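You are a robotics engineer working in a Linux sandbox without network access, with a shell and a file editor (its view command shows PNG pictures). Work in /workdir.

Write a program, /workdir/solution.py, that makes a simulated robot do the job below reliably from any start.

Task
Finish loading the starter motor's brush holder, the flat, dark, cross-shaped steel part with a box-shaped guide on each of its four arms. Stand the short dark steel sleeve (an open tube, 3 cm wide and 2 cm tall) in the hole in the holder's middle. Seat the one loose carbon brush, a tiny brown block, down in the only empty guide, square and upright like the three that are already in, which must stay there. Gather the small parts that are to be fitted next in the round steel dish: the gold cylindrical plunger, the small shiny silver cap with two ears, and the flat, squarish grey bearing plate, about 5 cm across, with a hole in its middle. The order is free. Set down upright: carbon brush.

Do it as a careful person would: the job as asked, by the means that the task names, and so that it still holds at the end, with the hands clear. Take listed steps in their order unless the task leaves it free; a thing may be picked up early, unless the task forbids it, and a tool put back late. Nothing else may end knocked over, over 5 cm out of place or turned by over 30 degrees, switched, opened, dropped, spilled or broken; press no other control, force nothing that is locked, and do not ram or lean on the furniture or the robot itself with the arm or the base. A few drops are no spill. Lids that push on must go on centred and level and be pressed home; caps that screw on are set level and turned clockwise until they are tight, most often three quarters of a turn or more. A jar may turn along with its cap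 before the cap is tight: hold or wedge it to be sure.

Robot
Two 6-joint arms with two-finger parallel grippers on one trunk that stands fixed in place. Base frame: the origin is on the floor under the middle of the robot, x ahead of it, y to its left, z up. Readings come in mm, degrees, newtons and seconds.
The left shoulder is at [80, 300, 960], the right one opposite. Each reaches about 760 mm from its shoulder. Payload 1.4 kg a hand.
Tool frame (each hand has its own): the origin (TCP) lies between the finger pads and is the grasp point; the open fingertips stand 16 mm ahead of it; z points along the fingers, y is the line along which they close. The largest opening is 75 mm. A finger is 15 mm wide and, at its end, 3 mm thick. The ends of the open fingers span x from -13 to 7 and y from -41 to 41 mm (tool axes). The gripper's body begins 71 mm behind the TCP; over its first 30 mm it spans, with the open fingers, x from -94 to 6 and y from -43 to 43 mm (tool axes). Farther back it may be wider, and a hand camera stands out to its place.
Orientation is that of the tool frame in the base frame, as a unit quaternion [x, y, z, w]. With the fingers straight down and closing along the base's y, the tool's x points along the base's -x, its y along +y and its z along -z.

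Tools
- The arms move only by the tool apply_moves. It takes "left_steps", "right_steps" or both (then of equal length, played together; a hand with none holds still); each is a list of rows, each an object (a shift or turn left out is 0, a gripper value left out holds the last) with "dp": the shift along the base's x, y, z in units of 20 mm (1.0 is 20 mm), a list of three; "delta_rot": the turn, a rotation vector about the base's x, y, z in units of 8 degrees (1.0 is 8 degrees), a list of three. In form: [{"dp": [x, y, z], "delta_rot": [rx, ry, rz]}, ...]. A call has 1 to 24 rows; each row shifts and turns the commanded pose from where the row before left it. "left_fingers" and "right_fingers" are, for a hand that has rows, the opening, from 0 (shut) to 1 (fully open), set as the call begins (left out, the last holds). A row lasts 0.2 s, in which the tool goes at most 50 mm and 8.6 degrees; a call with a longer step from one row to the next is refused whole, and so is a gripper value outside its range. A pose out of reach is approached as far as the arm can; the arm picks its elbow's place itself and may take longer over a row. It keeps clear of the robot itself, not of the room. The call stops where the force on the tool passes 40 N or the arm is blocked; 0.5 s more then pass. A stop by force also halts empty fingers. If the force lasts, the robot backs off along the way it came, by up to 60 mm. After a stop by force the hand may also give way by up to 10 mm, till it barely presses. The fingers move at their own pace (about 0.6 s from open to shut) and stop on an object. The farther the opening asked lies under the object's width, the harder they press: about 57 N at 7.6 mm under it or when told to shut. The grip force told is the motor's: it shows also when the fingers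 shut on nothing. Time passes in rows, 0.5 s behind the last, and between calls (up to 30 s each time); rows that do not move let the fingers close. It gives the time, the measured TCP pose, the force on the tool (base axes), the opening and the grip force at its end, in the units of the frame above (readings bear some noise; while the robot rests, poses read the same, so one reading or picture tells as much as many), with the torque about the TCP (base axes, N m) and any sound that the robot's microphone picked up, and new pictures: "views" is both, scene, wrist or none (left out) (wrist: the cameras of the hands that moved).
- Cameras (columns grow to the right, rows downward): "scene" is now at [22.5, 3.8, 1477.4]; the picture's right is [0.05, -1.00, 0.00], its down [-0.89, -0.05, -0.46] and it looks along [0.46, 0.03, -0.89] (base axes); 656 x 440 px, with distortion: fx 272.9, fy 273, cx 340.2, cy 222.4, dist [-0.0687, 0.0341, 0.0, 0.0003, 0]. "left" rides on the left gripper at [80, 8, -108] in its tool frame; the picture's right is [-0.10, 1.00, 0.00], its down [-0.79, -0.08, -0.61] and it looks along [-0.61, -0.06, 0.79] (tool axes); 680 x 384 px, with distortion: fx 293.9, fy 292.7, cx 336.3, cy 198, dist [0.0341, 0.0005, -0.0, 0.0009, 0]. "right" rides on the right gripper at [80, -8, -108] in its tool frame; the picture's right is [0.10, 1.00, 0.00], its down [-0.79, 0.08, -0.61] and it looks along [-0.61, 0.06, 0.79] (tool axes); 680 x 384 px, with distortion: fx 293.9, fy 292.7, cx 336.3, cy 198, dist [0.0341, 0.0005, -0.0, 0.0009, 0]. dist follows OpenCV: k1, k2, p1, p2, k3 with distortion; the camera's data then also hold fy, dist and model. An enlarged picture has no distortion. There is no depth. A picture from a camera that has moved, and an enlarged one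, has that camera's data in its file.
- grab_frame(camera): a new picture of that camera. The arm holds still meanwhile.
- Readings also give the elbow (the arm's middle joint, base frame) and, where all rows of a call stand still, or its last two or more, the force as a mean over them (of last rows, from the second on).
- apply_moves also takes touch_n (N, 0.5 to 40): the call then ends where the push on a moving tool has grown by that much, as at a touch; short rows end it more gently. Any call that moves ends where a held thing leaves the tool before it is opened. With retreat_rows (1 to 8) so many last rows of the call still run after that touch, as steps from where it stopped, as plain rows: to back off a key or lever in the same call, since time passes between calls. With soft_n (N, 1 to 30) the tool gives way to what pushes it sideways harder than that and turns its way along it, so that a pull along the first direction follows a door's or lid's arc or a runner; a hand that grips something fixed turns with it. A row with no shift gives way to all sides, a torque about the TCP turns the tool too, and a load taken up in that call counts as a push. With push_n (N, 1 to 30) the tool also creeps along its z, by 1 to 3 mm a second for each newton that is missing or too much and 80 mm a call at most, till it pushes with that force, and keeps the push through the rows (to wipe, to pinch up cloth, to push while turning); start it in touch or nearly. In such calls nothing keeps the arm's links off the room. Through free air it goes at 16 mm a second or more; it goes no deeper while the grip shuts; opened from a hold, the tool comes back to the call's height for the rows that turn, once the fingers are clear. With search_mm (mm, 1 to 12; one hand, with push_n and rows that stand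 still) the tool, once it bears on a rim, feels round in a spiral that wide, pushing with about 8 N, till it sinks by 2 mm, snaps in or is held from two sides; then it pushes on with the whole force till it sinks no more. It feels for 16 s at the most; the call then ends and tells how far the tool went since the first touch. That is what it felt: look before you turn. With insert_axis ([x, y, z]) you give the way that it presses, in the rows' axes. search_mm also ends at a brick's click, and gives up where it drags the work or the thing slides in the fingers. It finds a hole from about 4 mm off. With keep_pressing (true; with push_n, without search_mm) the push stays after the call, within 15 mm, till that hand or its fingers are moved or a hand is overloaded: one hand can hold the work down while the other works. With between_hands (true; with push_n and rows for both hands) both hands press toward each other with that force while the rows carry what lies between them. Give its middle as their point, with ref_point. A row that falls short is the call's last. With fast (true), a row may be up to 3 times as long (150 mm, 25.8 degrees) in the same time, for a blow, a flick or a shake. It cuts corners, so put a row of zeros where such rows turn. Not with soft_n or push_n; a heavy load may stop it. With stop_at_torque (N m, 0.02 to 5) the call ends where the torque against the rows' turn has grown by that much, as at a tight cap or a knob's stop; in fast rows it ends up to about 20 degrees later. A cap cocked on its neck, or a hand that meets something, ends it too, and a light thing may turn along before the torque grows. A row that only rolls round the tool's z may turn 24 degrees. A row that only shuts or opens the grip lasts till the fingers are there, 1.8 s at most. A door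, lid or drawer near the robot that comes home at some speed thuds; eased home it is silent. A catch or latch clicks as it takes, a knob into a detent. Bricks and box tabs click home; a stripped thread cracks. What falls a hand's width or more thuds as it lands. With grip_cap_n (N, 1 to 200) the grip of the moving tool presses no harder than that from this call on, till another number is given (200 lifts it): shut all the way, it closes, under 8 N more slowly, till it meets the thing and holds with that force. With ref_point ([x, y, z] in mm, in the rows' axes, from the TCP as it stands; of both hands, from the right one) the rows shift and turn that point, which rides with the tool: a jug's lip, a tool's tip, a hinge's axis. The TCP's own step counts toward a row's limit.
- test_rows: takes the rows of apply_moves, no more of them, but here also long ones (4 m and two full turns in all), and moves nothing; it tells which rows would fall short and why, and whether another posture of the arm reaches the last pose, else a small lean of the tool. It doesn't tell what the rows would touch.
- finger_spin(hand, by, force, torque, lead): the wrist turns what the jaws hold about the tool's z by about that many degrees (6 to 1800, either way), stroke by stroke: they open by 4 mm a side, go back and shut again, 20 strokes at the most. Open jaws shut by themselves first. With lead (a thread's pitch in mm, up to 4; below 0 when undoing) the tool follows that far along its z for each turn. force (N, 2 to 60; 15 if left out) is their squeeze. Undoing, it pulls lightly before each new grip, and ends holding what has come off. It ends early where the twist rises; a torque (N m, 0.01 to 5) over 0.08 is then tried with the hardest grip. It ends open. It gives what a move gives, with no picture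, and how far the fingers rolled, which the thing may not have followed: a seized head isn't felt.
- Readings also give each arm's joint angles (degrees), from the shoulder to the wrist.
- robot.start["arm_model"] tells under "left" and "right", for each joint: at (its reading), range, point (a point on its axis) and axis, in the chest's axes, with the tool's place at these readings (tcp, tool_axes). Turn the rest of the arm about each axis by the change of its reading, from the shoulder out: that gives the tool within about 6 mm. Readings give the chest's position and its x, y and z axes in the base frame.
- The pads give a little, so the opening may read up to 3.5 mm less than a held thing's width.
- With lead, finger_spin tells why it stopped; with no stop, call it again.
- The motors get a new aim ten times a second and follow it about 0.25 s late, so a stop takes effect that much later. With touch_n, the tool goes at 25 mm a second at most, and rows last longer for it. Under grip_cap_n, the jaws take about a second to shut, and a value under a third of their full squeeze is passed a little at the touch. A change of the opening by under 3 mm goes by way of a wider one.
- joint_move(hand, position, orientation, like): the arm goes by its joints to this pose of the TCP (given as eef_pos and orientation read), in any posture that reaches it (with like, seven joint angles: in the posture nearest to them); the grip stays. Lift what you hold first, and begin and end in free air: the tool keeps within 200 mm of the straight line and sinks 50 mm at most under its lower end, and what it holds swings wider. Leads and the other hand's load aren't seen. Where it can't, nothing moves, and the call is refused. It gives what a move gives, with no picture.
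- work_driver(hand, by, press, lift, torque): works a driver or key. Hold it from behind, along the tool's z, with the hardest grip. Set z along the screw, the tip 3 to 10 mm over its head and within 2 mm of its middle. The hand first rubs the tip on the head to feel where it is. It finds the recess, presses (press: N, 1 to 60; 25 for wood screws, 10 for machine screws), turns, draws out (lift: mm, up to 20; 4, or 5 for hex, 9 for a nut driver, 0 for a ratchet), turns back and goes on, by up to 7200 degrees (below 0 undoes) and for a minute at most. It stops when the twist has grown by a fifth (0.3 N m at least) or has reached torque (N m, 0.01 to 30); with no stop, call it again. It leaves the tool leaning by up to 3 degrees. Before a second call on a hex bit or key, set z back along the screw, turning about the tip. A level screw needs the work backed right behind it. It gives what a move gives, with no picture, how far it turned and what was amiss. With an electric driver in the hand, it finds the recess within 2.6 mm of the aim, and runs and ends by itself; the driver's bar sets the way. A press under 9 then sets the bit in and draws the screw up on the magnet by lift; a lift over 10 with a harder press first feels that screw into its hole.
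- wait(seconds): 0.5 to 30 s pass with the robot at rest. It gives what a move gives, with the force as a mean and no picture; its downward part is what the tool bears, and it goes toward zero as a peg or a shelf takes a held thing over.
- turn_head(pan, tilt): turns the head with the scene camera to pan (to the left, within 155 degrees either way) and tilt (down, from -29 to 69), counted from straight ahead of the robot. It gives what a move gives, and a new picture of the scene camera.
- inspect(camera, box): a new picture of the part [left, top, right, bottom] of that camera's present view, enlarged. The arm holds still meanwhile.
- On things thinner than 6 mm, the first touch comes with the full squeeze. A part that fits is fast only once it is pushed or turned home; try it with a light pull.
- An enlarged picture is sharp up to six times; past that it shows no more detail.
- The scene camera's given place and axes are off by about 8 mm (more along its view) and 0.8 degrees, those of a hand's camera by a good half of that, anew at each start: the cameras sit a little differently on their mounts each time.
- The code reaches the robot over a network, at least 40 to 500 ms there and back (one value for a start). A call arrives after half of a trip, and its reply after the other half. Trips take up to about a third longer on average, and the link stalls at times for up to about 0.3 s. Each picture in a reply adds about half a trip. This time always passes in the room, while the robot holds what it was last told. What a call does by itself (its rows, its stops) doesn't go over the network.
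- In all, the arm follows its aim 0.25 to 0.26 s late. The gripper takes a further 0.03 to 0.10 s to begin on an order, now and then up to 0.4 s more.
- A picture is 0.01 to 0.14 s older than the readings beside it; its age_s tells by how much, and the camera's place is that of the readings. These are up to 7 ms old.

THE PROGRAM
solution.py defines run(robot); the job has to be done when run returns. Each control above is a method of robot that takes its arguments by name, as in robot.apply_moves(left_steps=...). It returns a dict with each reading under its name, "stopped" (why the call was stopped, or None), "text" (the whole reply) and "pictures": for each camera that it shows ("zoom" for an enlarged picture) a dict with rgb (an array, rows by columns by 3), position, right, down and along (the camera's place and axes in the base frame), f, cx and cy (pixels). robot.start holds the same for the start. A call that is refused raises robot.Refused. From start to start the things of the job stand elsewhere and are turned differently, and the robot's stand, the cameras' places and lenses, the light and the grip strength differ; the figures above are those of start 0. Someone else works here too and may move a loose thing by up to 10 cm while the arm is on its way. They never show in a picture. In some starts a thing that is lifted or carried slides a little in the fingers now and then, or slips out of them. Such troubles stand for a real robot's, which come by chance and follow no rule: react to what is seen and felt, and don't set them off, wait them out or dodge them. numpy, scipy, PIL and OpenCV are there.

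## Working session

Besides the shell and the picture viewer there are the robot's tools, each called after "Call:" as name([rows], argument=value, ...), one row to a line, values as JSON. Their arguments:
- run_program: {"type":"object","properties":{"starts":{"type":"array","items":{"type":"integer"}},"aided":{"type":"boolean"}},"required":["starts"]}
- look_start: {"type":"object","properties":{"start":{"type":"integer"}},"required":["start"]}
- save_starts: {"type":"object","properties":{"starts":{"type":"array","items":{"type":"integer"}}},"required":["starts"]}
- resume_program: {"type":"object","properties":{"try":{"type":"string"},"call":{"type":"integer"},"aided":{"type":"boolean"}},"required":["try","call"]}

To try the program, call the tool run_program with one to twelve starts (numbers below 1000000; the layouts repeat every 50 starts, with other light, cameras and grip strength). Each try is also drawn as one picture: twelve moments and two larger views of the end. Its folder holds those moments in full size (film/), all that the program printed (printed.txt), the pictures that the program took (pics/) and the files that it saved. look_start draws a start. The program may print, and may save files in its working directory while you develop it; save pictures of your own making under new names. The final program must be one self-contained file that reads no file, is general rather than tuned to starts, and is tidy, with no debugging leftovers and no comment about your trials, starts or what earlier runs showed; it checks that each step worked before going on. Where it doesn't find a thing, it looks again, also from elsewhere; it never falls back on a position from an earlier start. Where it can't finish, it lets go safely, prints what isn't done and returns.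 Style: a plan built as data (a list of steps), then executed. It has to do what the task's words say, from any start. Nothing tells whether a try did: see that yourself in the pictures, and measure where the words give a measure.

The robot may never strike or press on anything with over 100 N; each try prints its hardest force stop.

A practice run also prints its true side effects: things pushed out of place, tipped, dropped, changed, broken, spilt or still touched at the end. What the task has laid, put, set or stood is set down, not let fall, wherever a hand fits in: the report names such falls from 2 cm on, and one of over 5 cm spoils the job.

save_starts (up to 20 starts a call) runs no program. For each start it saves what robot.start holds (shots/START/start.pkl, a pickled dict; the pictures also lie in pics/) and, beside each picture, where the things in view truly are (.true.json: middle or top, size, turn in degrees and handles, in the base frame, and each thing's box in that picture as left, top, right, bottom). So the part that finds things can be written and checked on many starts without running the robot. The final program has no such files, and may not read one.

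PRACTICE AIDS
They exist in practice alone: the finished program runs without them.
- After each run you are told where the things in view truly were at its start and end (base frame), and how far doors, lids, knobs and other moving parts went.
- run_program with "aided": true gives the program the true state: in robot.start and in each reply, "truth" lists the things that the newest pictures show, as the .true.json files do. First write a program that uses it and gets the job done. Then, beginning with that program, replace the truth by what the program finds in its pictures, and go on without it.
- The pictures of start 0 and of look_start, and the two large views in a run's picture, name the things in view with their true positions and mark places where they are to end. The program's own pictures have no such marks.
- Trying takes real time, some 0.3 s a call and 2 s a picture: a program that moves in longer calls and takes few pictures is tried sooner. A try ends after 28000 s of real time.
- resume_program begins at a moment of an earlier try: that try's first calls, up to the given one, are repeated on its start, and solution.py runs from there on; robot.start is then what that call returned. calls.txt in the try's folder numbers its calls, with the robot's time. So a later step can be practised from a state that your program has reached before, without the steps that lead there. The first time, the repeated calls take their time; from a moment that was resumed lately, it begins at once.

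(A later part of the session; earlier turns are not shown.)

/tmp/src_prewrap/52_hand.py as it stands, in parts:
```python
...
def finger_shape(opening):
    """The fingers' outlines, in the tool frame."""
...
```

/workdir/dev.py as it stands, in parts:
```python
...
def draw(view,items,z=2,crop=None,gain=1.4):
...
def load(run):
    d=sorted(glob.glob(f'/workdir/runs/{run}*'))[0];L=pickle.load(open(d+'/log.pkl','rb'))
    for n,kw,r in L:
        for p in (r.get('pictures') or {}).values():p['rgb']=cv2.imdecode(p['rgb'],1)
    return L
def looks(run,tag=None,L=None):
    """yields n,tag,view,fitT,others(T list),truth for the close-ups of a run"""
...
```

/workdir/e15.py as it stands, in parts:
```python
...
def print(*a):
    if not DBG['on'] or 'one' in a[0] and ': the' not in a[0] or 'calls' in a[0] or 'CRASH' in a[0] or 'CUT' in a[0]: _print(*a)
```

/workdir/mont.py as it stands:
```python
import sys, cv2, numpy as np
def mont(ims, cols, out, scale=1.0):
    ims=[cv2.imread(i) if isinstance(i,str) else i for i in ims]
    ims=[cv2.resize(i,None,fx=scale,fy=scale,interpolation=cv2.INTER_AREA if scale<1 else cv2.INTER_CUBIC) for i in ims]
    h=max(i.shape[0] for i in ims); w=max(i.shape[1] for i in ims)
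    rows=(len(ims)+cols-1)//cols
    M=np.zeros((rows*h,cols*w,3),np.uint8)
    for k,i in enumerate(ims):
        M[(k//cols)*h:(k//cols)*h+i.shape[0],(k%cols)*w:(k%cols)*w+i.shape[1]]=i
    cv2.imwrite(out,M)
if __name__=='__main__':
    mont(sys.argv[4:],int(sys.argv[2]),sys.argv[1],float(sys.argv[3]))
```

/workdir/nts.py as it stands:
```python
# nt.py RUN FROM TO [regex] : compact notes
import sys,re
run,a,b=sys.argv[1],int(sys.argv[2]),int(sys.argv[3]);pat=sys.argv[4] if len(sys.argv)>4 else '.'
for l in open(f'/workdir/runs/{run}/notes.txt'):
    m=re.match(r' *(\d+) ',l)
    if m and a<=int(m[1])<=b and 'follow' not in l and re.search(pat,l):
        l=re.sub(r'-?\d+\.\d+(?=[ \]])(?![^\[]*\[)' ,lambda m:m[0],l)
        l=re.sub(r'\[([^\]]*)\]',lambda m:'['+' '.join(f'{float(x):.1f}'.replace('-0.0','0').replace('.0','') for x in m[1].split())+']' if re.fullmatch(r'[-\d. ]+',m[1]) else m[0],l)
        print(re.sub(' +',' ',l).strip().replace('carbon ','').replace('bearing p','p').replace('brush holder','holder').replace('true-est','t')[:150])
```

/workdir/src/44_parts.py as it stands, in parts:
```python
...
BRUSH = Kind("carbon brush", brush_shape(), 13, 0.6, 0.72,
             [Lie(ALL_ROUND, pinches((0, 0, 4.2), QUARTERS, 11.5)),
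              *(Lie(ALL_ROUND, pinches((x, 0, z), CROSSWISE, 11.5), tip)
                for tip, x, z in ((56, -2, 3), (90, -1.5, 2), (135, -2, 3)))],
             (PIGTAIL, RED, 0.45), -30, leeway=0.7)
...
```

```bash
cd /workdir && cat dev.py src/90_dbg.py; cat > t65.py <<'E'
import pickle,sys,numpy as np
np.set_printoptions(precision=1,suppress=True,linewidth=200)
run,a,b=sys.argv[1],int(sys.argv[2]),int(sys.argv[3])
log=pickle.load(open(f'runs/{run}/log.pkl','rb'))
print(type(log),len(log),type(log[1]), [type(x) for x in log[1]])
for i in range(a,b+1):
    e=log[i]
    print(i,[ (x if isinstance(x,str) else list(x.keys())) for x in e][:2] if i==a else '')
E
python t65.py 033_start83 114 114
```

```text
import glob,pickle,os
for _f in sorted(glob.glob('/workdir/src/*.py')): exec(compile(open(_f).read(),_f,'exec'))
from mont import mont
np.set_printoptions(precision=2,suppress=True,linewidth=200,floatmode='fixed',sign=' ')
def draw(view,items,z=2,crop=None,gain=1.4):
    im=cv2.resize(cv2.convertScaleAbs(view.rgb[...,::-1],alpha=gain),None,fx=z,fy=z,interpolation=cv2.INTER_CUBIC);allp=[]
    for it,col in zip(items,[(0,255,0),(0,255,255),(255,255,0),(255,0,255),(0,0,255),(255,128,0)]*3):
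        P=it[0].seen(it[1],view.eye,it[2] if len(it)>2 else ())[0]
        if not len(P):continue
        uv=(view.project(P)+.5)*z-.5;allp.append(uv)
        for u,v in uv:
            if abs(u)<1e4 and abs(v)<1e4: cv2.circle(im,(int(u*16),int(v*16)),12,col,-1,cv2.LINE_AA,4)
    if crop:
        c=np.vstack(allp);c=(c.min(0)+c.max(0))/2
        im=cv2.getRectSubPix(im,crop,(float(c[0]),float(c[1])))
    return im
def load(run):
    d=sorted(glob.glob(f'/workdir/runs/{run}*'))[0];L=pickle.load(open(d+'/log.pkl','rb'))
    for n,kw,r in L:
        for p in (r.get('pictures') or {}).values():p['rgb']=cv2.imdecode(p['rgb'],1)
    return L
def looks(run,tag=None,L=None):
    """yields n,tag,view,fitT,others(T list),truth for the close-ups of a run"""
    d=sorted(glob.glob(f'/workdir/runs/{run}*'))[0];L=L or pickle.load(open(d+'/log.pkl','rb'));tr={};at=[];w=[];W={}
    for n,kw,r in L:
        for t in r.get('truth') or []: tr[t['name']]=t
        W.update({k:v for k,v in r.items() if k.endswith('gripper_width')})
        at.append(dict(tr));w.append(W.get(kw.get('camera','')+'_gripper_width'))
    for n,tg,VT,T,oth in pickle.load(open(d+'/views.pkl','rb')):
        if tag and tg!=tag: continue
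        p=dict(L[n][2]['pictures']['zoom']);p['rgb']=cv2.imdecode(p['rgb'],1);v=View(p);v.T=VT;v.width=w[n]
        yield n,tg,v,T,oth,at[n]

import pickle, os, traceback
np.set_printoptions(precision=2,suppress=True,linewidth=250,floatmode='fixed',sign=' ')
DBG=dict(cap=650,n=0,truth={},log=[],lines=[],t0=time.time(),pics=0,on=False)
TRUE_NAME=dict(zip(KINDS,['brush holder','steel parts dish','solenoid plunger','bearing plate','shaft cap','keeper sleeve','worn carbon brush']))
def note(*a,quiet=False,loud=False):
    s=f"{DBG['n']:3d} "+' '.join(str(x) for x in a if x is not None and not (isinstance(x,str) and not x))
    DBG['lines'].append(s)
    if loud or (not DBG['on'] and not quiet): print(s)
def show(view,tag,*items):
    if not DBG['on']: return
    DBG['views'].append((DBG['n'],tag,view.T,items[0][1],[o[1] for o in items[0][2]] if len(items[0])>2 else []))
    im=cv2.resize(cv2.convertScaleAbs(view.rgb[...,::-1],alpha=1.3),None,fx=1.5,fy=1.5,interpolation=cv2.INTER_CUBIC)
    for it,col in zip(items,[(0,255,0),(0,255,255),(255,255,0),(255,0,255)]*3):
        P=it[0].seen(it[1],view.eye,it[2] if len(it)>2 else ())[0]
        for u,v in (view.project(P)+.5)*1.5-.5 if len(P) else ():
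            if abs(u)<1e4 and abs(v)<1e4: cv2.circle(im,(int(u*16),int(v*16)),14,col,-1,cv2.LINE_AA,4)
    cv2.putText(im,f"{DBG['n']} {tag}",(5,25),0,.9,(255,255,0),2)
    cv2.imwrite(f"o{DBG['n']:03d}_{tag.replace(' ','_')}.jpg",im)
def lie_no(kind,T):
    k=kind.lies.index(kind.lie(T));return f"LIE{k}" if k else ""
def versus(shop,kind,T):
    t=DBG['truth'].get(TRUE_NAME[kind])
    if not t or 'centre' not in t: return ''
    return f"| true-est {np.r_[np.array(t['centre'][:2])-T[:2,3],t['foot_top_z'][0]-T[2,3],wrap(t.get('yaw',0)-heading(T[:3,0]))]}"
class Recorder:
    def __init__(self,robot):
        self.r=robot;self.start=robot.start;self.Refused=robot.Refused;self.keep('start',{},robot.start)
    def keep(self,name,kw,r):
        for t in r.get('truth') or []: DBG['truth'][t['name']]=t
        r=dict(r)
        if r.get('pictures'):
            DBG['pics']+=1
            r['pictures']={k:dict(p,rgb=cv2.imencode('.png',np.ascontiguousarray(p['rgb']))[1]) for k,p in r['pictures'].items()}
        DBG['log'].append((name,kw,r))
    def __getattr__(self,name):
        def call(**kw):
            if DBG['n']>=DBG['cap']: raise KeyboardInterrupt
            r=getattr(self.r,name)(**kw);DBG['n']+=1;self.keep(name,kw,r);return r
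        return call
_run=run
def run(robot):
    DBG.update(on=True,views=[],n=0,log=[],lines=[],truth={},t0=time.time(),pics=0)
    try: _run(robot)
    except KeyboardInterrupt: note('CUT OFF',loud=True)
    except Exception: note('CRASH',traceback.format_exc()[-900:],loud=True)
    finally:
        note('calls',DBG['n'],'pics',DBG['pics'],'wall',round(time.time()-DBG['t0']),'cpu',round(time.process_time()),'MB',__import__('resource').getrusage(0).ru_maxrss//1024,loud=True)
        open('notes.txt','w').write('\n'.join(DBG['lines'])+'\n');pickle.dump(DBG['log'],open('log.pkl','wb'));pickle.dump(DBG['views'],open('views.pkl','wb'))
def checkpoint(shop):
    if not DBG['on']: return
    arms=[dict(error=a.chain.error,doubt=a.chain.doubt,last=a.chain.last_fixed,q=a.q,aim=a.aim,mount=a.mount,width=a.width,calibrated=a.mount_score) for a in shop.arms]
    pickle.dump(dict(arms=arms,places={k.name:T for k,T in shop.places.items()},map=(shop.map.image,shop.map.cover),head=(shop.head_pose,shop.head_error,shop.clear_to),clear=shop.map.clear,inside={k.name:b and b.name for k,b in shop.inside.items()}),open(f"cp{DBG['n']}.pkl",'wb'))
def restore(robot,run,n):
    d=f'/workdir/runs/{run}';c=pickle.load(open(f'{d}/cp{n}.pkl','rb'));S=pickle.load(open(d+'/log.pkl','rb'))[0][2]
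    for p in S['pictures'].values():p['rgb']=cv2.imdecode(p['rgb'],1)
    robot=Recorder(robot);robot.start=S;robot.keep('start',{},S);DBG['log']=DBG['log'][-1:];shop=Workshop(robot);DBG['n']=n
    for a,s in zip(shop.arms,c['arms']):
        a.chain.error,a.chain.doubt,a.chain.last_fixed,a.q,a.aim,a.mount,a.width,a.mount_score=s.values()
    shop.places={k:c['places'][k.name] for k in KINDS if k.name in c['places']}
    shop.map=BenchMap.__new__(BenchMap);shop.map.image,shop.map.cover=c['map'];shop.head_pose,shop.head_error,shop.clear_to=c['head']
    N={k.name:k for k in KINDS};shop.inside={N[k]:N.get(b) for k,b in c.get('inside',{}).items()};shop.stale=False;shop.map.clear=c['clear']
    return shop
<class 'list'> 228 <class 'tuple'> [<class 'str'>, <class 'dict'>, <class 'dict'>]
114 ['apply_moves', ['right_steps', 'views']]
```

```bash
cd /workdir && python mont.py v/m.png 2 0.7 runs/033_start83/o111_carbon_brush.jpg runs/033_start83/o132_carbon_brush.jpg runs/033_start83/o135_carbon_brush.jpg runs/033_start83/o159_carbon_brush.jpg
```

```text
(no output)
```

View /workdir/v/m.png

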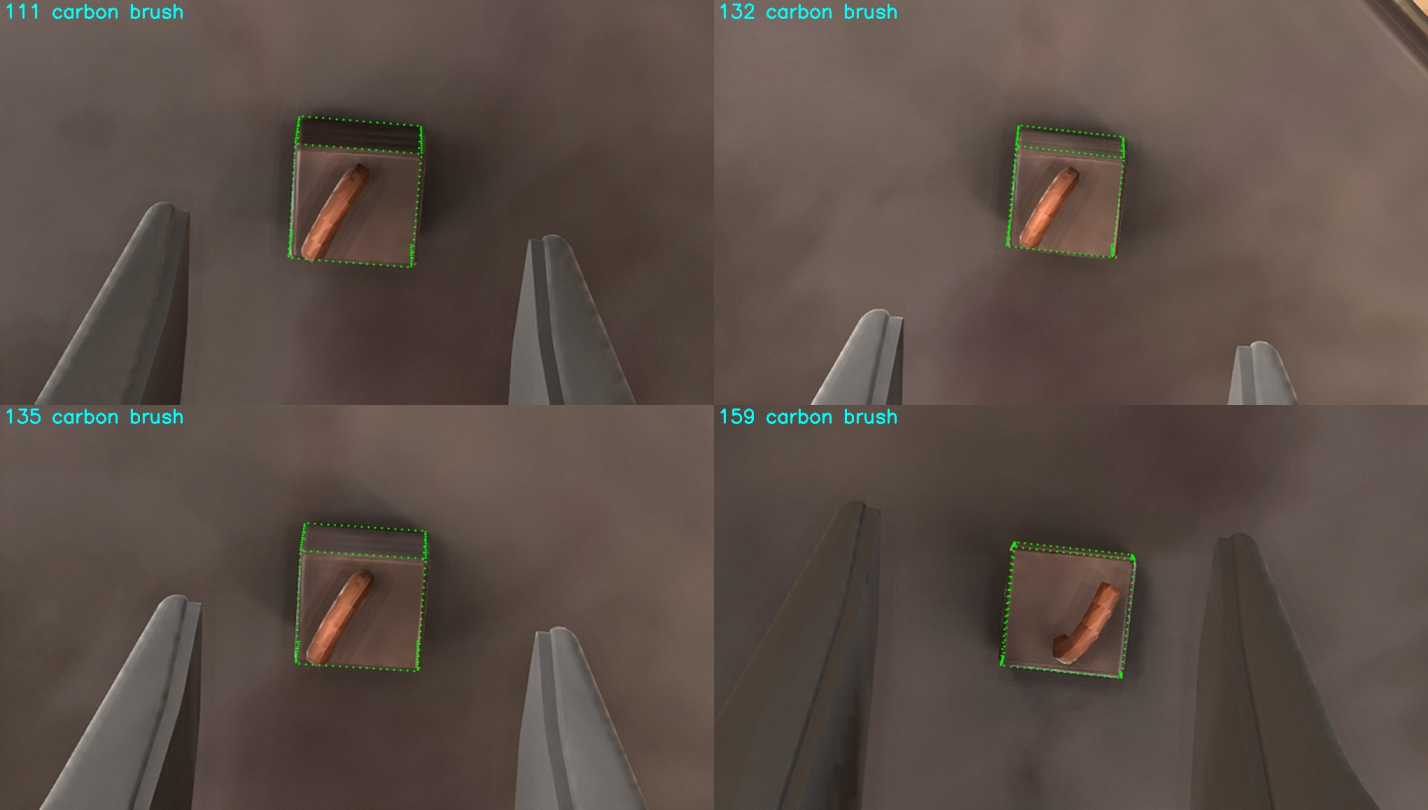

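```bash
cd /workdir && cat > t65.py <<'E'
import pickle,sys,numpy as np
np.set_printoptions(precision=1,suppress=True,linewidth=200)
run,side=sys.argv[1],sys.argv[2]
log=pickle.load(open(f'runs/{run}/log.pkl','rb'))
for rng in sys.argv[3:]:
  a,b=map(int,rng.split('-'))
  for i in range(a,b+1):
    n,kw,r=log[i]
    if side+'_eef_pos' not in r: continue
    t=[t for t in r.get('truth') or [] if 'worn' in t['name']]
    print(i,n,np.array(r[side+'_eef_pos']),'F',np.array(r[side+'_contact_force']),'w',r[side+'_gripper_width'],'g',r[side+'_grip_force'],[(np.array(x['centre']),x.get('yaw'),x.get('tilt')) for x in t])
  print()
E
python t65.py 033_start83 right 112-118 136-141 160-164; python nts.py 033_start83 0 60 'fingertips|head'; python nts.py 033_start34 0 600 'fingertips|head|SETBACK|width|route'; cat runs/032_start34/printed.txt
```

```text
112 apply_moves [ 378.  -281.7  840.7] F [ 1.7  0.4 -0.8] w 25.9 g 0.1 [(array([ 378., -282.,  807.]), -168.0, 0)]
113 apply_moves [ 377.6 -283.5  823.2] F [-3.3  0.2 -0.1] w 25.9 g 0.1 [(array([ 378., -282.,  807.]), -168.0, 0)]
114 apply_moves [ 377.  -282.2  822. ] F [-2.7 -0.8 -0.2] w 25.9 g 0.1 [(array([ 378., -282.,  807.]), -168.0, 0)]
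115 apply_moves [ 378.2 -282.   822.7] F [ 1.   0.  -0.4] w 12.9 g 0.0 [(array([ 378., -282.,  807.]), -168.0, 0)]
116 apply_moves [ 379.6 -283.4  825.3] F [ 0.6 -0.2  0.4] w 3.2 g 8.7 [(array([ 377., -283.,  808.]), -141.0, 6)]
117 apply_moves [ 379.5 -283.4  825.3] F [0.9 0.4 1.2] w 3.2 g 8.4 [(array([ 377., -283.,  808.]), -141.0, 6)]
118 apply_moves [ 379.  -283.   824.7] F [ 1.7 -0.5  1. ] w 25.5 g 0.0 [(array([ 377., -283.,  807.]), -142.0, 0)]

136 apply_moves [ 378.3 -280.9  840.7] F [-0.4  0.7  0.2] w 25.5 g 0.0 [(array([ 377., -283.,  807.]), -142.0, 0)]
137 apply_moves [ 377.9 -282.3  822.8] F [-0.1 -0.4 -0.4] w 25.5 g 0.1 [(array([ 377., -283.,  807.]), -142.0, 0)]
138 apply_moves [ 378.  -282.4  822.9] F [ 0.7 -0.6  0.2] w 12.4 g 0.0 [(array([ 377., -283.,  807.]), -142.0, 0)]
139 apply_moves [ 378.1 -282.4  823.6] F [-3.3 -0.2  0.6] w 9.2 g 0.0 [(array([ 378., -282.,  807.]), -130.0, 0)]
140 apply_moves [ 378.3 -282.8  824.3] F [ 0.9 -0.3  0.2] w 3.4 g 7.6 [(array([ 377., -282.,  808.]), -118.0, 5)]
141 apply_moves [ 378.3 -282.9  824.3] F [-0.2  0.1 -0.1] w 25.5 g 0.1 [(array([ 378., -282.,  807.]), -118.0, 0)]

160 apply_moves [ 372.  -284.4  843.4] F [-0.1  0.5 -0.8] w 25.5 g 0.1 [(array([ 378., -282.,  807.]), -118.0, 0)]
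161 apply_moves [ 372.5 -284.4  823.9] F [-0.2  0.6 -0.5] w 25.5 g 0.1 [(array([ 378., -282.,  807.]), -118.0, 0)]
162 apply_moves [ 372.5 -284.1  823.8] F [ 0.5  0.4 -1.1] w 12.3 g 0.0 [(array([ 378., -282.,  807.]), -118.0, 0)]
163 apply_moves [ 372.5 -284.3  823.9] F [ 0.3  0.  -0.1] w 10.5 g 28.7 [(array([ 377., -282.,  807.]), -118.0, 0)]
164 apply_moves [ 375.8 -285.   845.9] F [2.6 0.  0.1] w 10.5 g 28.8 [(array([ 381., -283.,  829.]), -118.0, 1)]

12 head 0.6929423683638656 [0 0 3 0 0.1 0]
17 fingertips left [0.9 -2.4 5] 0.7
50 fingertips right [6 6 -2.3] 0.67
13 head 0.6602686725051972 [0 0 2.5 -0.2 0.5 0]
13 route plate 0.7 left lean 30 closing 88 dish [-24 -16 13] 40
18 fingertips left [-0.6 -0.9 1] 0.64
32 width 41.9 43
35 SETBACK lay the plate in the dish stopped in row 20 (left hand): the held thing left the tool; the commanded pose is now the measured one
47 route plate 3.77 left lean 10 closing -178 [460 265 800] -30
66 width 48.7 48.9
69 SETBACK lay the plate in the dish stopped in row 17 (left hand): the held thing left the tool; the commanded pose is now the measured one
88 route plate 1.17 left lean 20 closing 62 dish [-24 -16 13] 20
99 width 42.3 43
111 route cap 1.79 right lean 49 closing 117 dish [28 -16 13] 40
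118 fingertips right [5.5 -1.5 13.4] 0.63
132 width 20.8 21.8
144 route plunger 1.04 left lean 30 closing -7 dish [0 32 13] -20
157 width 18.2 18.8
170 route brush 0.85 right lean -30 closing -153 holder [26 0 3] 180
184 width 10.1 11.5
205 route sleeve 0.42 right lean -30 closing -120 holder [0 0 0] 75
218 width 28.8 30.6
lay the bearing plate in the dish: stopped in row 15 (left hand): the held thing left the tool; the commanded pose is now the measured one
seat the carbon brush in the empty guide: the carbon brush is not properly between the fingers
seat the carbon brush in the empty guide: stopped in row 10 (right hand): the held thing left the tool; the commanded pose is now the measured one
seat the carbon brush in the empty guide: the carbon brush is not properly between the fingers
All steps are done.
```

```bash
cd /workdir && cat src/52_hand.py
```

```text
# ---------------------------------------------------------------- the hand, and what it must keep clear of

TIP_CORNERS = np.array([(-5.7, 0, 17.7), (7.3, 0, 17.7)])


def tool_turn(closing, lean):
    """The tool's axes when the fingers close level along that heading and lean away from the camera."""
    return rot((0, 0, closing - 90)) @ rot((0, -lean, 0)) @ np.diag([-1.0, 1, -1])


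def pinching(point, closing, lean):
    """The tool's pose with the lowest part of the pads at the point."""
    R = tool_turn(closing, lean)
    middle = R @ (np.clip(1 + 0.19 * lean, -5.7, 7.3), 0, 17.7)
    return pose(np.asarray(point) - [*middle[:2], (TIP_CORNERS @ R[2]).min()], R)


def finger_shape(opening):
    """The fingers' outlines, in the tool frame."""
    shape = Shape(0.8)
    for s in (-1, 1):
        def at(*corners):
            return [(x, s * (opening / 2 + y), z) for x, y, z in corners]

        for _ in range(3):
            shape.path(at((7, 0.2, 16), (7, 2.6, 16)))
        shape.path(at((7, 3.27, 14), (7, 7.75, -10.8), (7, 13.55, -25)))
        shape.path(at((7, -0.1, 15), (7, 1.36, -20)))
        if opening > 25:
            shape.path(at((6, -0.1, 16), (-4, -0.1, 16), (-26.5, 0.2, -10)))
    return shape


def finger_solids(opening):
    shape = Shape(1.0)
    for s in (-1, 1):
        shape.solid([(x, s * (opening / 2 + y), z) for z, back, thick in ((16, -4, 3), (-45, -57, 18))
                     for x in (back, 7) for y in (0, thick)])
    return shape


def hand_points(opening):
    """Points on the outside of a hand, in the tool frame; away from the tips they stand out by a safe distance."""
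    levels = ((17.7, -5.7, 7.3, 3), (9, -13, 7.3, 4.5), (2, -19, 8, 6), (-10, -30, 9, 10), (-25, -50, 12, 18),
              (-45, -76, 14, 32), (-62, -102, 14, 34), (-100, -102, 14, 34))
    fingers = [(x, s * (opening / 2 + y), z) for z, back, front, thick in levels
               for x in np.linspace(back, front, 4) for y in (0, thick) for s in (-1, 1)]
    camera = [(x, y, z) for x, z in ((68, -112), (92, -98), (108, -118)) for y in (-22, -8, 8, 22)]
    return np.array(fingers + camera)


class Terrain:
    """Heights above the bench of what stands on it, widened by a margin (mm); beyond clear_to stand other things."""
    CORNER, CELL, SHAPE = np.array([0, -700]), 2.0, (500, 700)

    def __init__(self, places, clear_to, margin):
        self.heights = np.zeros(self.SHAPE, np.uint8)
        for kind, T in places.items():
            layer, points = np.zeros_like(self.heights), apply(T, kind.bulk)
            top = kind.height if kind in BASES else points[:, 2].max() - BENCH_Z
            cv2.fillConvexPoly(layer, cv2.convexHull(self.cells(points)), round(top))
            if kind is DISH:
                self.fill(layer, T, 63, DISH_FLOOR_Z)
            self.raise_to(layer)
        self.heights = cv2.dilate(self.heights, disc(round(margin / self.CELL)))
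        self.heights[int(clear_to / self.CELL):] = 110

    def fill(self, layer, T, radius, height):
        return cv2.circle(layer, self.cells(T[None, :3, 3])[0].tolist(), round(radius / self.CELL), round(height), -1)

    def raise_to(self, heights):
        self.heights = np.maximum(self.heights, heights)

    def allow_for(self, kind, T, shift):
        """Makes room for a thing that may stand up to shift mm from T."""
        self.raise_to(self.fill(np.zeros_like(self.heights), T, kind.radius + shift, kind.height))

    def cells(self, points):
        """Columns and rows."""
        cells = np.round((points[:, :2] - self.CORNER) / self.CELL)
        return np.clip(cells, 0, np.array(self.SHAPE) - 1).astype(np.int32)[:, ::-1]

    def clearance(self, points):
        column, row = self.cells(points).T
        return float((points[:, 2] - BENCH_Z - self.heights[row, column]).min())
```

```bash
cd /workdir && cat > t66.py <<'E'
from dev import *
import sys
run=sys.argv[1];L=pickle.load(open(f'runs/{run}/log.pkl','rb'));ims=[]
want=[int(a) for a in sys.argv[2:]]
for n,tg,v,T,oth,tr in looks(run,L=L):
    if n in want:
        items=[(finger_shape(v.width),oth[0] if oth else T)]
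        if 'brush' in tg and 'holder' not in tg: items.append((BRUSH.shape,T))
        im=draw(v,items,1.2);cv2.putText(im,f'{n} {tg} w{v.width}',(5,25),0,.7,(255,255,0),2);cv2.imwrite(f'v/f{n}.png',im);ims.append(f'v/f{n}.png')
print(ims)
os.system('python mont.py v/m.png 2 1 '+' '.join(ims))
E
python t66.py 033_start83 50 111 165 66
```

```text
['v/f50.png', 'v/f66.png', 'v/f111.png', 'v/f165.png']
```

View /workdir/v/m.png

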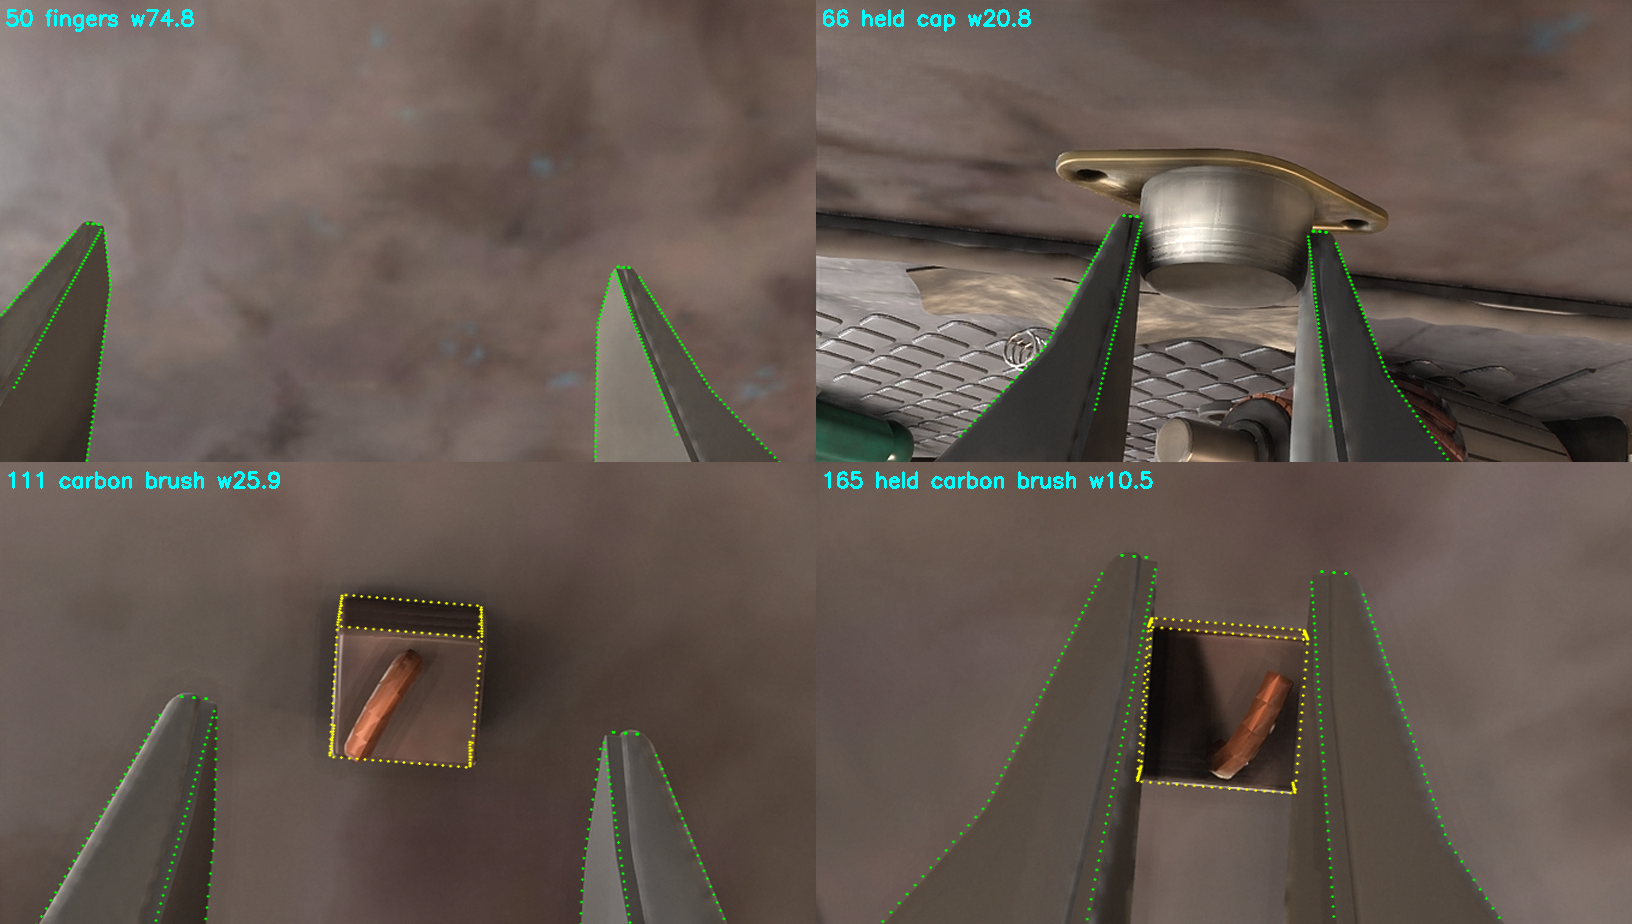

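```bash
cd /workdir && cat > t67.py <<'E'
import glob,re,pickle,numpy as np,sys
rows=[]
for d in sorted(glob.glob('runs/0[23]*')):
    if int(d[5:8])<24: continue
    try: lines=open(d+'/notes.txt').read().split('\n')
    except: continue
    log=None;cur=None
    for l in lines:
        m=re.match(r' *(\d+) route (.*?) (-?[\d.]+) (left|right) lean (-?\d+) closing (-?\d+) ?(.*?) ?\[',l)
        if m: cur=dict(run=d[5:],kind=m[2],side=m[4],lean=int(m[5]),base=m[7],n=int(m[1]),lie=0,miss=None,done=False);continue
        if not cur or cur['kind']!='carbon brush' or cur['done']: continue
        if 'sight carbon' in l:
            cur['lie']='LIE' in l;cur['sight']=l
        m=re.match(r' *(\d+) +settle miss \[(.*)\]',l)
        if m: cur['miss']=np.array(m[2].split(),float);cur['ns']=int(m[1])
        m=re.match(r' *(\d+) +width ([\d.]+)',l);s='SETBACK' in l
        if (m or s) and cur['miss'] is not None:
            cur['w']=float(m[2]) if m else -1;cur['done']=True
            log=log or pickle.load(open(d+'/log.pkl','rb'))
            z=[log[i][2][cur['side']+'_eef_pos'][2] for i in range(cur['ns'],cur['ns']+3)]
            cur['dz']=(z[1]-z[0],z[2]-z[1]);rows.append(cur)
rows=[r for r in rows if not r['lie']]
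for r in sorted(rows,key=lambda r:(r['lean'],r['miss'][2]+r['dz'][0])):
    t=re.search(r'true-est \[(.*)\]',r['sight'])
    print(r['run'][:12].ljust(12),r['side'][0],r['lean'],'z %.1f'%(r['miss'][2]+r['dz'][0]),'rise %.1f'%r['dz'][1],'w',r['w'],'tz',t and t[1].split()[2],'' if 9<r['w']<13 else '<<<')
E
python t67.py
```

```text
029_start117 r -35 z -0.9 rise 0.2 w 10.6 tz 0.13 
027_start101 r -35 z -0.8 rise 0.0 w 10.5 tz 0.32 
031_start65  r -35 z -0.7 rise -0.1 w 10.4 tz -0.18 
026_start74  r -35 z -0.6 rise 0.0 w 10.7 tz 0.01 
030_start124 r -35 z -0.5 rise 0.1 w 10.5 tz -1.30 
029_start118 r -35 z -0.4 rise 0.0 w 10.2 tz 0.16 
024_start58  r -35 z -0.3 rise 0.0 w 10.3 tz -0.18 
031_start54  r -35 z -0.3 rise 0.0 w 11.1 tz -0.23 
026_start79  r -35 z -0.2 rise -0.1 w 10.4 tz -0.11 
033_start81  r -35 z -0.2 rise 0.1 w 10.4 tz 1.78 
029_start108 r -35 z -0.0 rise 0.1 w 10.4 tz -0.24 
025_start72  r -35 z -0.0 rise 0.4 w 10.5 tz 0.13 
029_start115 r -35 z 0.0 rise 0.0 w 10.7 tz -0.39 
025_start73  r -35 z 0.1 rise 0.1 w 10.6 tz -0.58 
025_start74  r -35 z 0.1 rise 0.0 w 10.2 tz 0.06 
028_start102 r -35 z 0.1 rise 0.5 w 10.7 tz 0.54 
028_start108 r -35 z 0.1 rise 0.1 w 10.7 tz 0.52 
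025_start71  r -35 z 0.1 rise 0.0 w 10.7 tz 0.25 
029_start120 r -35 z 0.3 rise 0.1 w 10.3 tz 0.27 
033_start84  r -35 z 0.4 rise 0.0 w 10.2 tz -0.04 
024_start52  r -35 z 0.4 rise -0.1 w 10.6 tz 0.34 
025_start71  r -35 z 0.5 rise 0.0 w 11.0 tz 0.16 
028_start108 r -35 z 0.6 rise 0.1 w 10.2 tz 0.31 
026_start70  r -35 z 0.6 rise 0.0 w 10.3 tz 0.11 
030_start123 r -35 z 0.6 rise 0.5 w 10.7 tz 1.27 
031_start57  r -35 z 0.6 rise 0.0 w 10.4 tz -0.53 
028_start102 r -35 z 0.6 rise 0.0 w 10.7 tz 0.28 
033_start88  r -35 z 0.7 rise 0.1 w 10.6 tz -0.52 
027_start111 r -35 z 0.7 rise 0.1 w 10.5 tz 0.10 
029_start119 r -35 z 0.7 rise 0.1 w 10.9 tz 0.24 
030_start122 r -35 z 0.7 rise 0.0 w 10.5 tz 0.04 
024_start69  r -35 z 0.8 rise 0.1 w 10.8 tz -0.28 
024_start68  r -35 z 0.8 rise 0.1 w 10.5 tz 0.24 
028_start113 r -35 z 0.9 rise -0.2 w 10.3 tz 0.32 
031_start119 r -35 z 0.9 rise 0.1 w 10.4 tz 0.14 
033_start86  r -35 z 1.2 rise 0.0 w 10.1 tz 0.07 
025_start70  r -35 z 1.2 rise 0.0 w 10.5 tz -0.28 
029_start121 r -35 z 1.4 rise -0.1 w 11.0 tz 0.35 
024_start60  r -35 z 1.5 rise 0.1 w 10.5 tz 0.12 
025_start70  r -35 z 3.3 rise -0.1 w -1 tz 0.05 <<<
030_start127 r -34 z -0.6 rise 0.0 w 11.0 tz 0.20 
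033_start82  r -30 z -0.5 rise 0.0 w 10.4 tz -0.27 
027_start109 r -30 z -0.4 rise 0.0 w 10.5 tz 0.22 
026_start76  r -30 z -0.3 rise 0.0 w 10.6 tz -0.03 
027_start107 r -30 z -0.3 rise 0.0 w 10.7 tz 0.30 
029_start102 r -30 z -0.2 rise 0.0 w 10.8 tz 0.18 
027_start104 r -30 z -0.2 rise -0.1 w 10.9 tz -0.15 
026_start79  r -30 z -0.0 rise 0.1 w 10.5 tz 0.37 
024_start59  r -30 z 0.0 rise 0.5 w 10.1 tz 0.10 
033_start83  r -30 z 0.0 rise 0.1 w 10.5 tz -0.18 
025_start75  r -30 z 0.1 rise 0.1 w 10.4 tz 0.25 
030_start126 r -30 z 0.2 rise 0.2 w 10.5 tz -0.23 
033_start34  r -30 z 0.5 rise 0.1 w 10.1 tz -0.38 
026_start75  r -30 z 0.6 rise 0.0 w 10.5 tz 0.74 
025_start76  r -30 z 0.7 rise 0.0 w 10.6 tz -0.14 
031_start129 r -30 z 1.0 rise -0.9 w 10.8 tz 0.31 
033_start85  r -30 z 1.1 rise 0.0 w 10.2 tz -0.03 
024_start59  r -30 z 1.7 rise 0.4 w 2.9 tz 0.27 <<<
028_start105 r -20 z 0.0 rise 0.1 w 10.9 tz 0.34 
031_start128 r -20 z 0.5 rise 0.1 w 10.3 tz -0.59 
028_start112 r -20 z 0.6 rise -0.1 w 10.4 tz -0.01 
028_start102 r -10 z -0.5 rise 0.1 w 10.6 tz -0.75 
027_start100 r -10 z -0.5 rise 0.0 w 10.2 tz 0.00 
029_start105 r -10 z -0.5 rise 0.1 w 10.5 tz -0.22 
024_start55  r -10 z -0.4 rise 0.0 w 2.4 tz 0.07 <<<
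024_start55  r -10 z -0.3 rise 0.0 w 2.2 tz 0.07 <<<
033_start87  r -10 z -0.2 rise 0.0 w 10.5 tz 0.86 
028_start113 r -10 z -0.1 rise -0.1 w 10.4 tz -0.85 
027_start106 r -10 z -0.1 rise 0.0 w 10.6 tz -0.18 
024_start56  r -10 z -0.1 rise 0.1 w 10.3 tz -0.31 
028_start113 r -10 z -0.1 rise 0.1 w 10.6 tz -0.95 
024_start53  r -10 z -0.0 rise 0.0 w 10.2 tz -0.14 
027_start110 r -10 z 0.1 rise 0.1 w 10.5 tz 0.61 
033_start80  r -10 z 0.3 rise 0.0 w 10.5 tz 0.09 
024_start55  r -10 z 0.3 rise 0.1 w 2.5 tz 0.07 <<<
026_start78  r -10 z 0.4 rise -0.1 w 10.6 tz 0.11 
028_start105 r -10 z 0.6 rise 0.0 w 10.6 tz -0.19 
024_start55  r -10 z 0.7 rise 0.1 w 1.9 tz 0.07 <<<
033_start83  r -10 z 0.7 rise 0.7 w -1 tz 0.09 <<<
033_start83  r -10 z 0.8 rise 2.6 w 3.2 tz -0.50 <<<
028_start114 r 0 z -0.9 rise 0.0 w 10.5 tz -0.17 
030_start125 r 0 z -0.7 rise 0.1 w 10.6 tz 0.06 
025_start75  r 0 z -0.6 rise 0.1 w 10.6 tz 0.18 
025_start72  r 0 z -0.5 rise 0.4 w 10.5 tz 0.26 
024_start62  r 0 z -0.4 rise 0.1 w 10.7 tz -0.38 
024_start55  r 0 z -0.2 rise 0.0 w 10.4 tz -0.13 
028_start112 r 0 z 0.1 rise 0.4 w 10.5 tz -0.18 
026_start75  r 0 z 0.1 rise 0.0 w 10.4 tz -0.06 
027_start103 r 0 z 0.4 rise 0.1 w 10.3 tz -0.19 
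024_start53  r 0 z 2.1 rise 0.6 w 2.8 tz -0.06 <<<
027_start108 r 10 z -1.8 rise 0.4 w 10.5 tz 0.02 
024_start55  r 10 z -0.8 rise 0.1 w 3.1 tz 0.11 <<<
024_start55  r 10 z -0.5 rise 0.1 w 1.3 tz 0.06 <<<
028_start108 r 10 z -0.3 rise 0.1 w 9.9 tz 0.28 
028_start108 r 10 z 0.1 rise 0.0 w 10.4 tz 0.16 
024_start55  r 10 z 0.4 rise 0.1 w 2.4 tz 0.05 <<<
028_start108 r 10 z 0.9 rise 0.0 w 10.1 tz -0.21 
025_start74  r 10 z 1.0 rise 0.2 w 3.7 tz -1.24 <<<
027_start107 r 20 z -0.3 rise 0.0 w 10.7 tz -0.26 
028_start113 r 20 z -0.2 rise 0.0 w 9.9 tz -0.87 
028_start114 r 20 z 0.2 rise 0.0 w 10.0 tz -0.26 
031_start57  r 20 z 0.3 rise 0.1 w 10.2 tz -0.55 
029_start108 r 20 z 0.3 rise 0.0 w 10.1 tz -0.01 
029_start116 r 20 z 0.9 rise 0.0 w 10.5 tz -0.38 
033_start87  r 20 z 1.0 rise 0.0 w 10.4 tz 0.62 
025_start73  r 20 z 1.1 rise 0.0 w 10.3 tz 0.10 
024_start58  r 20 z 1.7 rise 0.1 w 10.4 tz 0.23 
026_start74  r 30 z -0.5 rise 0.0 w 10.2 tz -0.29 
030_start124 r 30 z -0.5 rise 0.1 w 10.4 tz -0.18 
025_start74  r 30 z -0.1 rise 0.2 w 10.6 tz -0.16 
025_start70  r 30 z 0.6 rise 0.0 w 9.9 tz -0.17 
025_start73  r 37 z -1.6 rise 0.2 w 9.8 tz 0.26 
033_start82  r 37 z -0.4 rise 0.0 w 10.8 tz 0.81 
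033_start82  r 37 z 0.3 rise 0.0 w 9.8 tz -0.06 
033_start88  r 37 z 0.4 rise 0.1 w 10.4 tz -0.03 
030_start123 r 37 z 1.0 rise -0.1 w 10.5 tz 0.13 
033_start82  r 42 z 0.2 rise 0.1 w 9.9 tz -0.87 
027_start101 r 42 z 0.5 rise 0.1 w 10.4 tz 0.55 
028_start102 r 42 z 0.6 rise 0.1 w 10.0 tz -0.11 
033_start81  r 46 z -0.5 rise 0.2 w 10.6 tz 0.70 
026_start75  r 46 z -0.1 rise -0.1 w 10.3 tz 0.55 
030_start127 r 49 z 1.4 rise 0.0 w 10.1 tz -0.72 
```

```bash
cd /workdir && python nts.py 033_start81 0 999 'SETBACK|route|push|spot (cap|dish)|sight (cap|dish)|head' | head -60; echo; python nts.py 033_start80 0 110 'SETBACK|route|sight|search|load|spot (bear|plate)' | head -50
```

```text
13 head 0.7012464870695511 [0 0 9.2 -0.1 0 0]
13 spot dish 0.53 [624.5 142.9 800] 0 | t [-4.5 7.1 0 -90]
13 spot cap 0.51 [693.4 26.9 800] 76 | t [-4.4 7.1 0 31.5]
13 route plate 0.78 left lean 30 closing 105 dish [-24 -16 13] -160
38 sight dish 0.42 [1.5 1.1 0.2 0.1 0.1 -0.1] | t [-6 5.9 -0.2 -74.3]
44 route cap 5.59 left lean 49 closing 76 dish [28 -16 13] 100
48 sight cap 0.52 [1.5 -0.9 1.4 0 -0.1 0.2] | t [-5.9 8 -1.4 31.2]
48 SETBACK lay the cap in the dish no hand gets at the cap
60 spot dish 0.54 [624.6 142.9 800] -16 | t [-4.6 7.1 0 -74.3]
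60 spot cap 0.51 [693.4 26.9 800] 76 | t [-4.4 7 0 31.3]
60 route cap 5.82 left lean 49 closing 76 dish [28 -8 13] 100
60 push left [-0.4 0.9 0] [657.6 55.4 847.5] lean 46 closing 60 dish [624.6 142.9 800]
79 spot dish 0.66 [623.3 152.7 800] -16 | t [-8.3 6.3 0 -75.3]
79 spot cap 0.51 [693.4 26.9 800] 76 | t [-4.4 7 0 31.3]
79 route cap 4.58 left lean 49 closing 76 dish [28 -16 13] 100
84 sight cap 0.52 [0.3 -3.5 -0.7 0 0.1 0] | t [-4.7 10.6 0.7 31.3]
84 SETBACK lay the cap in the dish no hand gets at the cap
96 spot dish 0.66 [623.3 152.7 800] -16 | t [-8.3 6.3 0 -75.3]
96 spot cap 0.51 [693.4 26.9 800] 76 | t [-4.4 7 0 31.3]
96 SETBACK lay the cap in the dish no room can be made for the cap
104 spot dish 0.66 [623.3 152.7 800] -16 | t [-8.3 6.3 0 -75.2]
104 spot cap 0.51 [693.4 26.9 800] 76 | t [-4.4 7 0 31.3]
104 route plunger 0.68 left lean 30 closing 72 dish [0 32 13] 180
121 sight dish 0.67 [-1.5 0.7 0.2 -0.1 -0.1 -0.1] | t [-6.8 5.6 -0.3 -75.1]
127 route brush 2.29 right lean 10 closing 83 [460 -190 800] -60
144 SETBACK seat the brush in the empty guide the brush is not where it should be
157 spot dish 0.66 [623.3 152.7 800] -16 | t [-8.3 6.3 0 -75.1]
157 spot cap 0.5 [693.4 26.9 800] 76 | t [-4.4 7 0 31.3]
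157 route brush 1.85 right lean 46 closing 81 [460 -225 800] -60
177 route brush 1.18 right lean -35 closing -149 holder [26 0 3] 180
215 route sleeve 1.79 right lean -30 closing -120 holder [0 0 0] 90
259 spot dish 0.66 [623.3 152.7 800] -16 | t [-8.3 6.3 0 -75.1]
259 spot cap 0.5 [693.4 26.9 800] 76 | t [-4.4 7.1 0 31.3]
259 route cap 6.15 left lean 49 closing 76 dish [28 -16 13] 100
264 sight cap 0.51 [0.2 0.1 0.2 0 0 -0.2] | t [-4.6 7 -0.2 31.5]
267 sight cap 0.4 [-1 -0.3 0.3 0 0 -0.2] | t [-3.6 7.3 -0.5 31.8]
281 sight dish 0.59 [-2.1 0.6 0.3 0 0 0] | t [-6.2 5.6 -0.3 -75.1]
287 sight cap 0.55 [2.2 0.2 0.8 -0.1 0.3 -0.3] | t [-5.9 6.4 0.2 32.3]
297 spot dish 0.54 [620.1 152.2 800] -16 | t [-5.1 6.8 0 -75.1]
297 spot cap 0.09 [724.4 83 800] 161 | t [-82.4 53 14 -45.1]

13 spot plate 0.59 [582.3 308.9 800] 31 | t [11.7 -3.9 0 0.2]
13 route plate 0.7 left lean 30 closing 121 dish [-24 -16 13] 40
25 sight plate 0.52 [0.7 0.4 -0.5 0 0 -0.1] | t [11 -4.3 0.5 0.2]
28 sight plate 0.49 [0.3 0 -0.2 0 0 0.2] | t [10.7 -4.3 0.7 0]
34 load plate 0.39 [0.2 0.1 0.3 0 0.1 0.1] 42.5 | t [9.7 -3.9 -0.1 0]
36 load plate 0.41 [0.1 0.1 0.5 -0.1 0.4 0.1] 42.5 | t [12.3 -5.2 -1.2 0.1]
38 sight dish 0.36 [-0.6 0.1 0 0 0.1 0] | t [12.8 -5.5 0 -68.6]
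44 sight plate 0.3 [3.1 2.3 0.4 0.1 -0.1 89.6] | t [9.1 -6.8 0.6 -89.2]
44 SETBACK lay the plate in the dish the plate is not where it should be
56 spot plate 0.26 [440.7 -84.8 800] -180 | t [102.3 178.8 14 -161.1]
56 route plate 0.94 left lean 37 closing 90 dish [-24 -16 13] -140
61 sight plate 0.18 [8.7 0.1 0.1 0 0 66.7] | t [93.6 178.8 13.9 132.2]
61 SETBACK lay the plate in the dish the plate is not where it should be
73 spot plate 0.24 [441.3 -84.9 800] 172 | t [101.7 178.9 14 -153.4]
85 search plate [438.5 -89 800] 0 0.23 [432.1 -89 800.4] | t [110.8 183 13.6 54.9]
85 search plate [438.5 -89 800] 24 0.21 [433.8 -85.4 806.7] | t [109.2 179.4 7.3 142.1]
91 search plate [557.8 105.4 813] 0 0.58 [530.7 97.6 812.7] | t [12.3 -3.6 1.3 0.9]
92 sight plate 0.63 [-0.1 0 -0.5 -0.2 0.1 0.3] | t [12.4 -3.6 1.7 0.6]
92 search plate [557.8 105.4 813] 24 0.45 [531.5 97.2 817.4] | t [11.5 -3.2 -3.4 2.6]
93 sight plate 0.64 [-0.9 0.7 -5.1 11.8 3.6 1.8] | t [12.4 -3.9 1.7 0.7]
93 route cap 1.54 right lean 46 closing 120 dish [28 -12 13] -20
100 sight cap 0.5 [0.1 -0.3 -0.1 0.1 0 0.1] | t [14.6 -4 0.1 32.9]
103 sight cap 0.39 [-0.1 -0.3 0.3 0.1 0 -0.1] | t [14.7 -3.7 -0.1 33]
109 load cap 0.58 [-0.9 0 1.4 0.1 0.3 -0.1] 20.9 | t [13.8 -4.2 0.4 33.1]
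```

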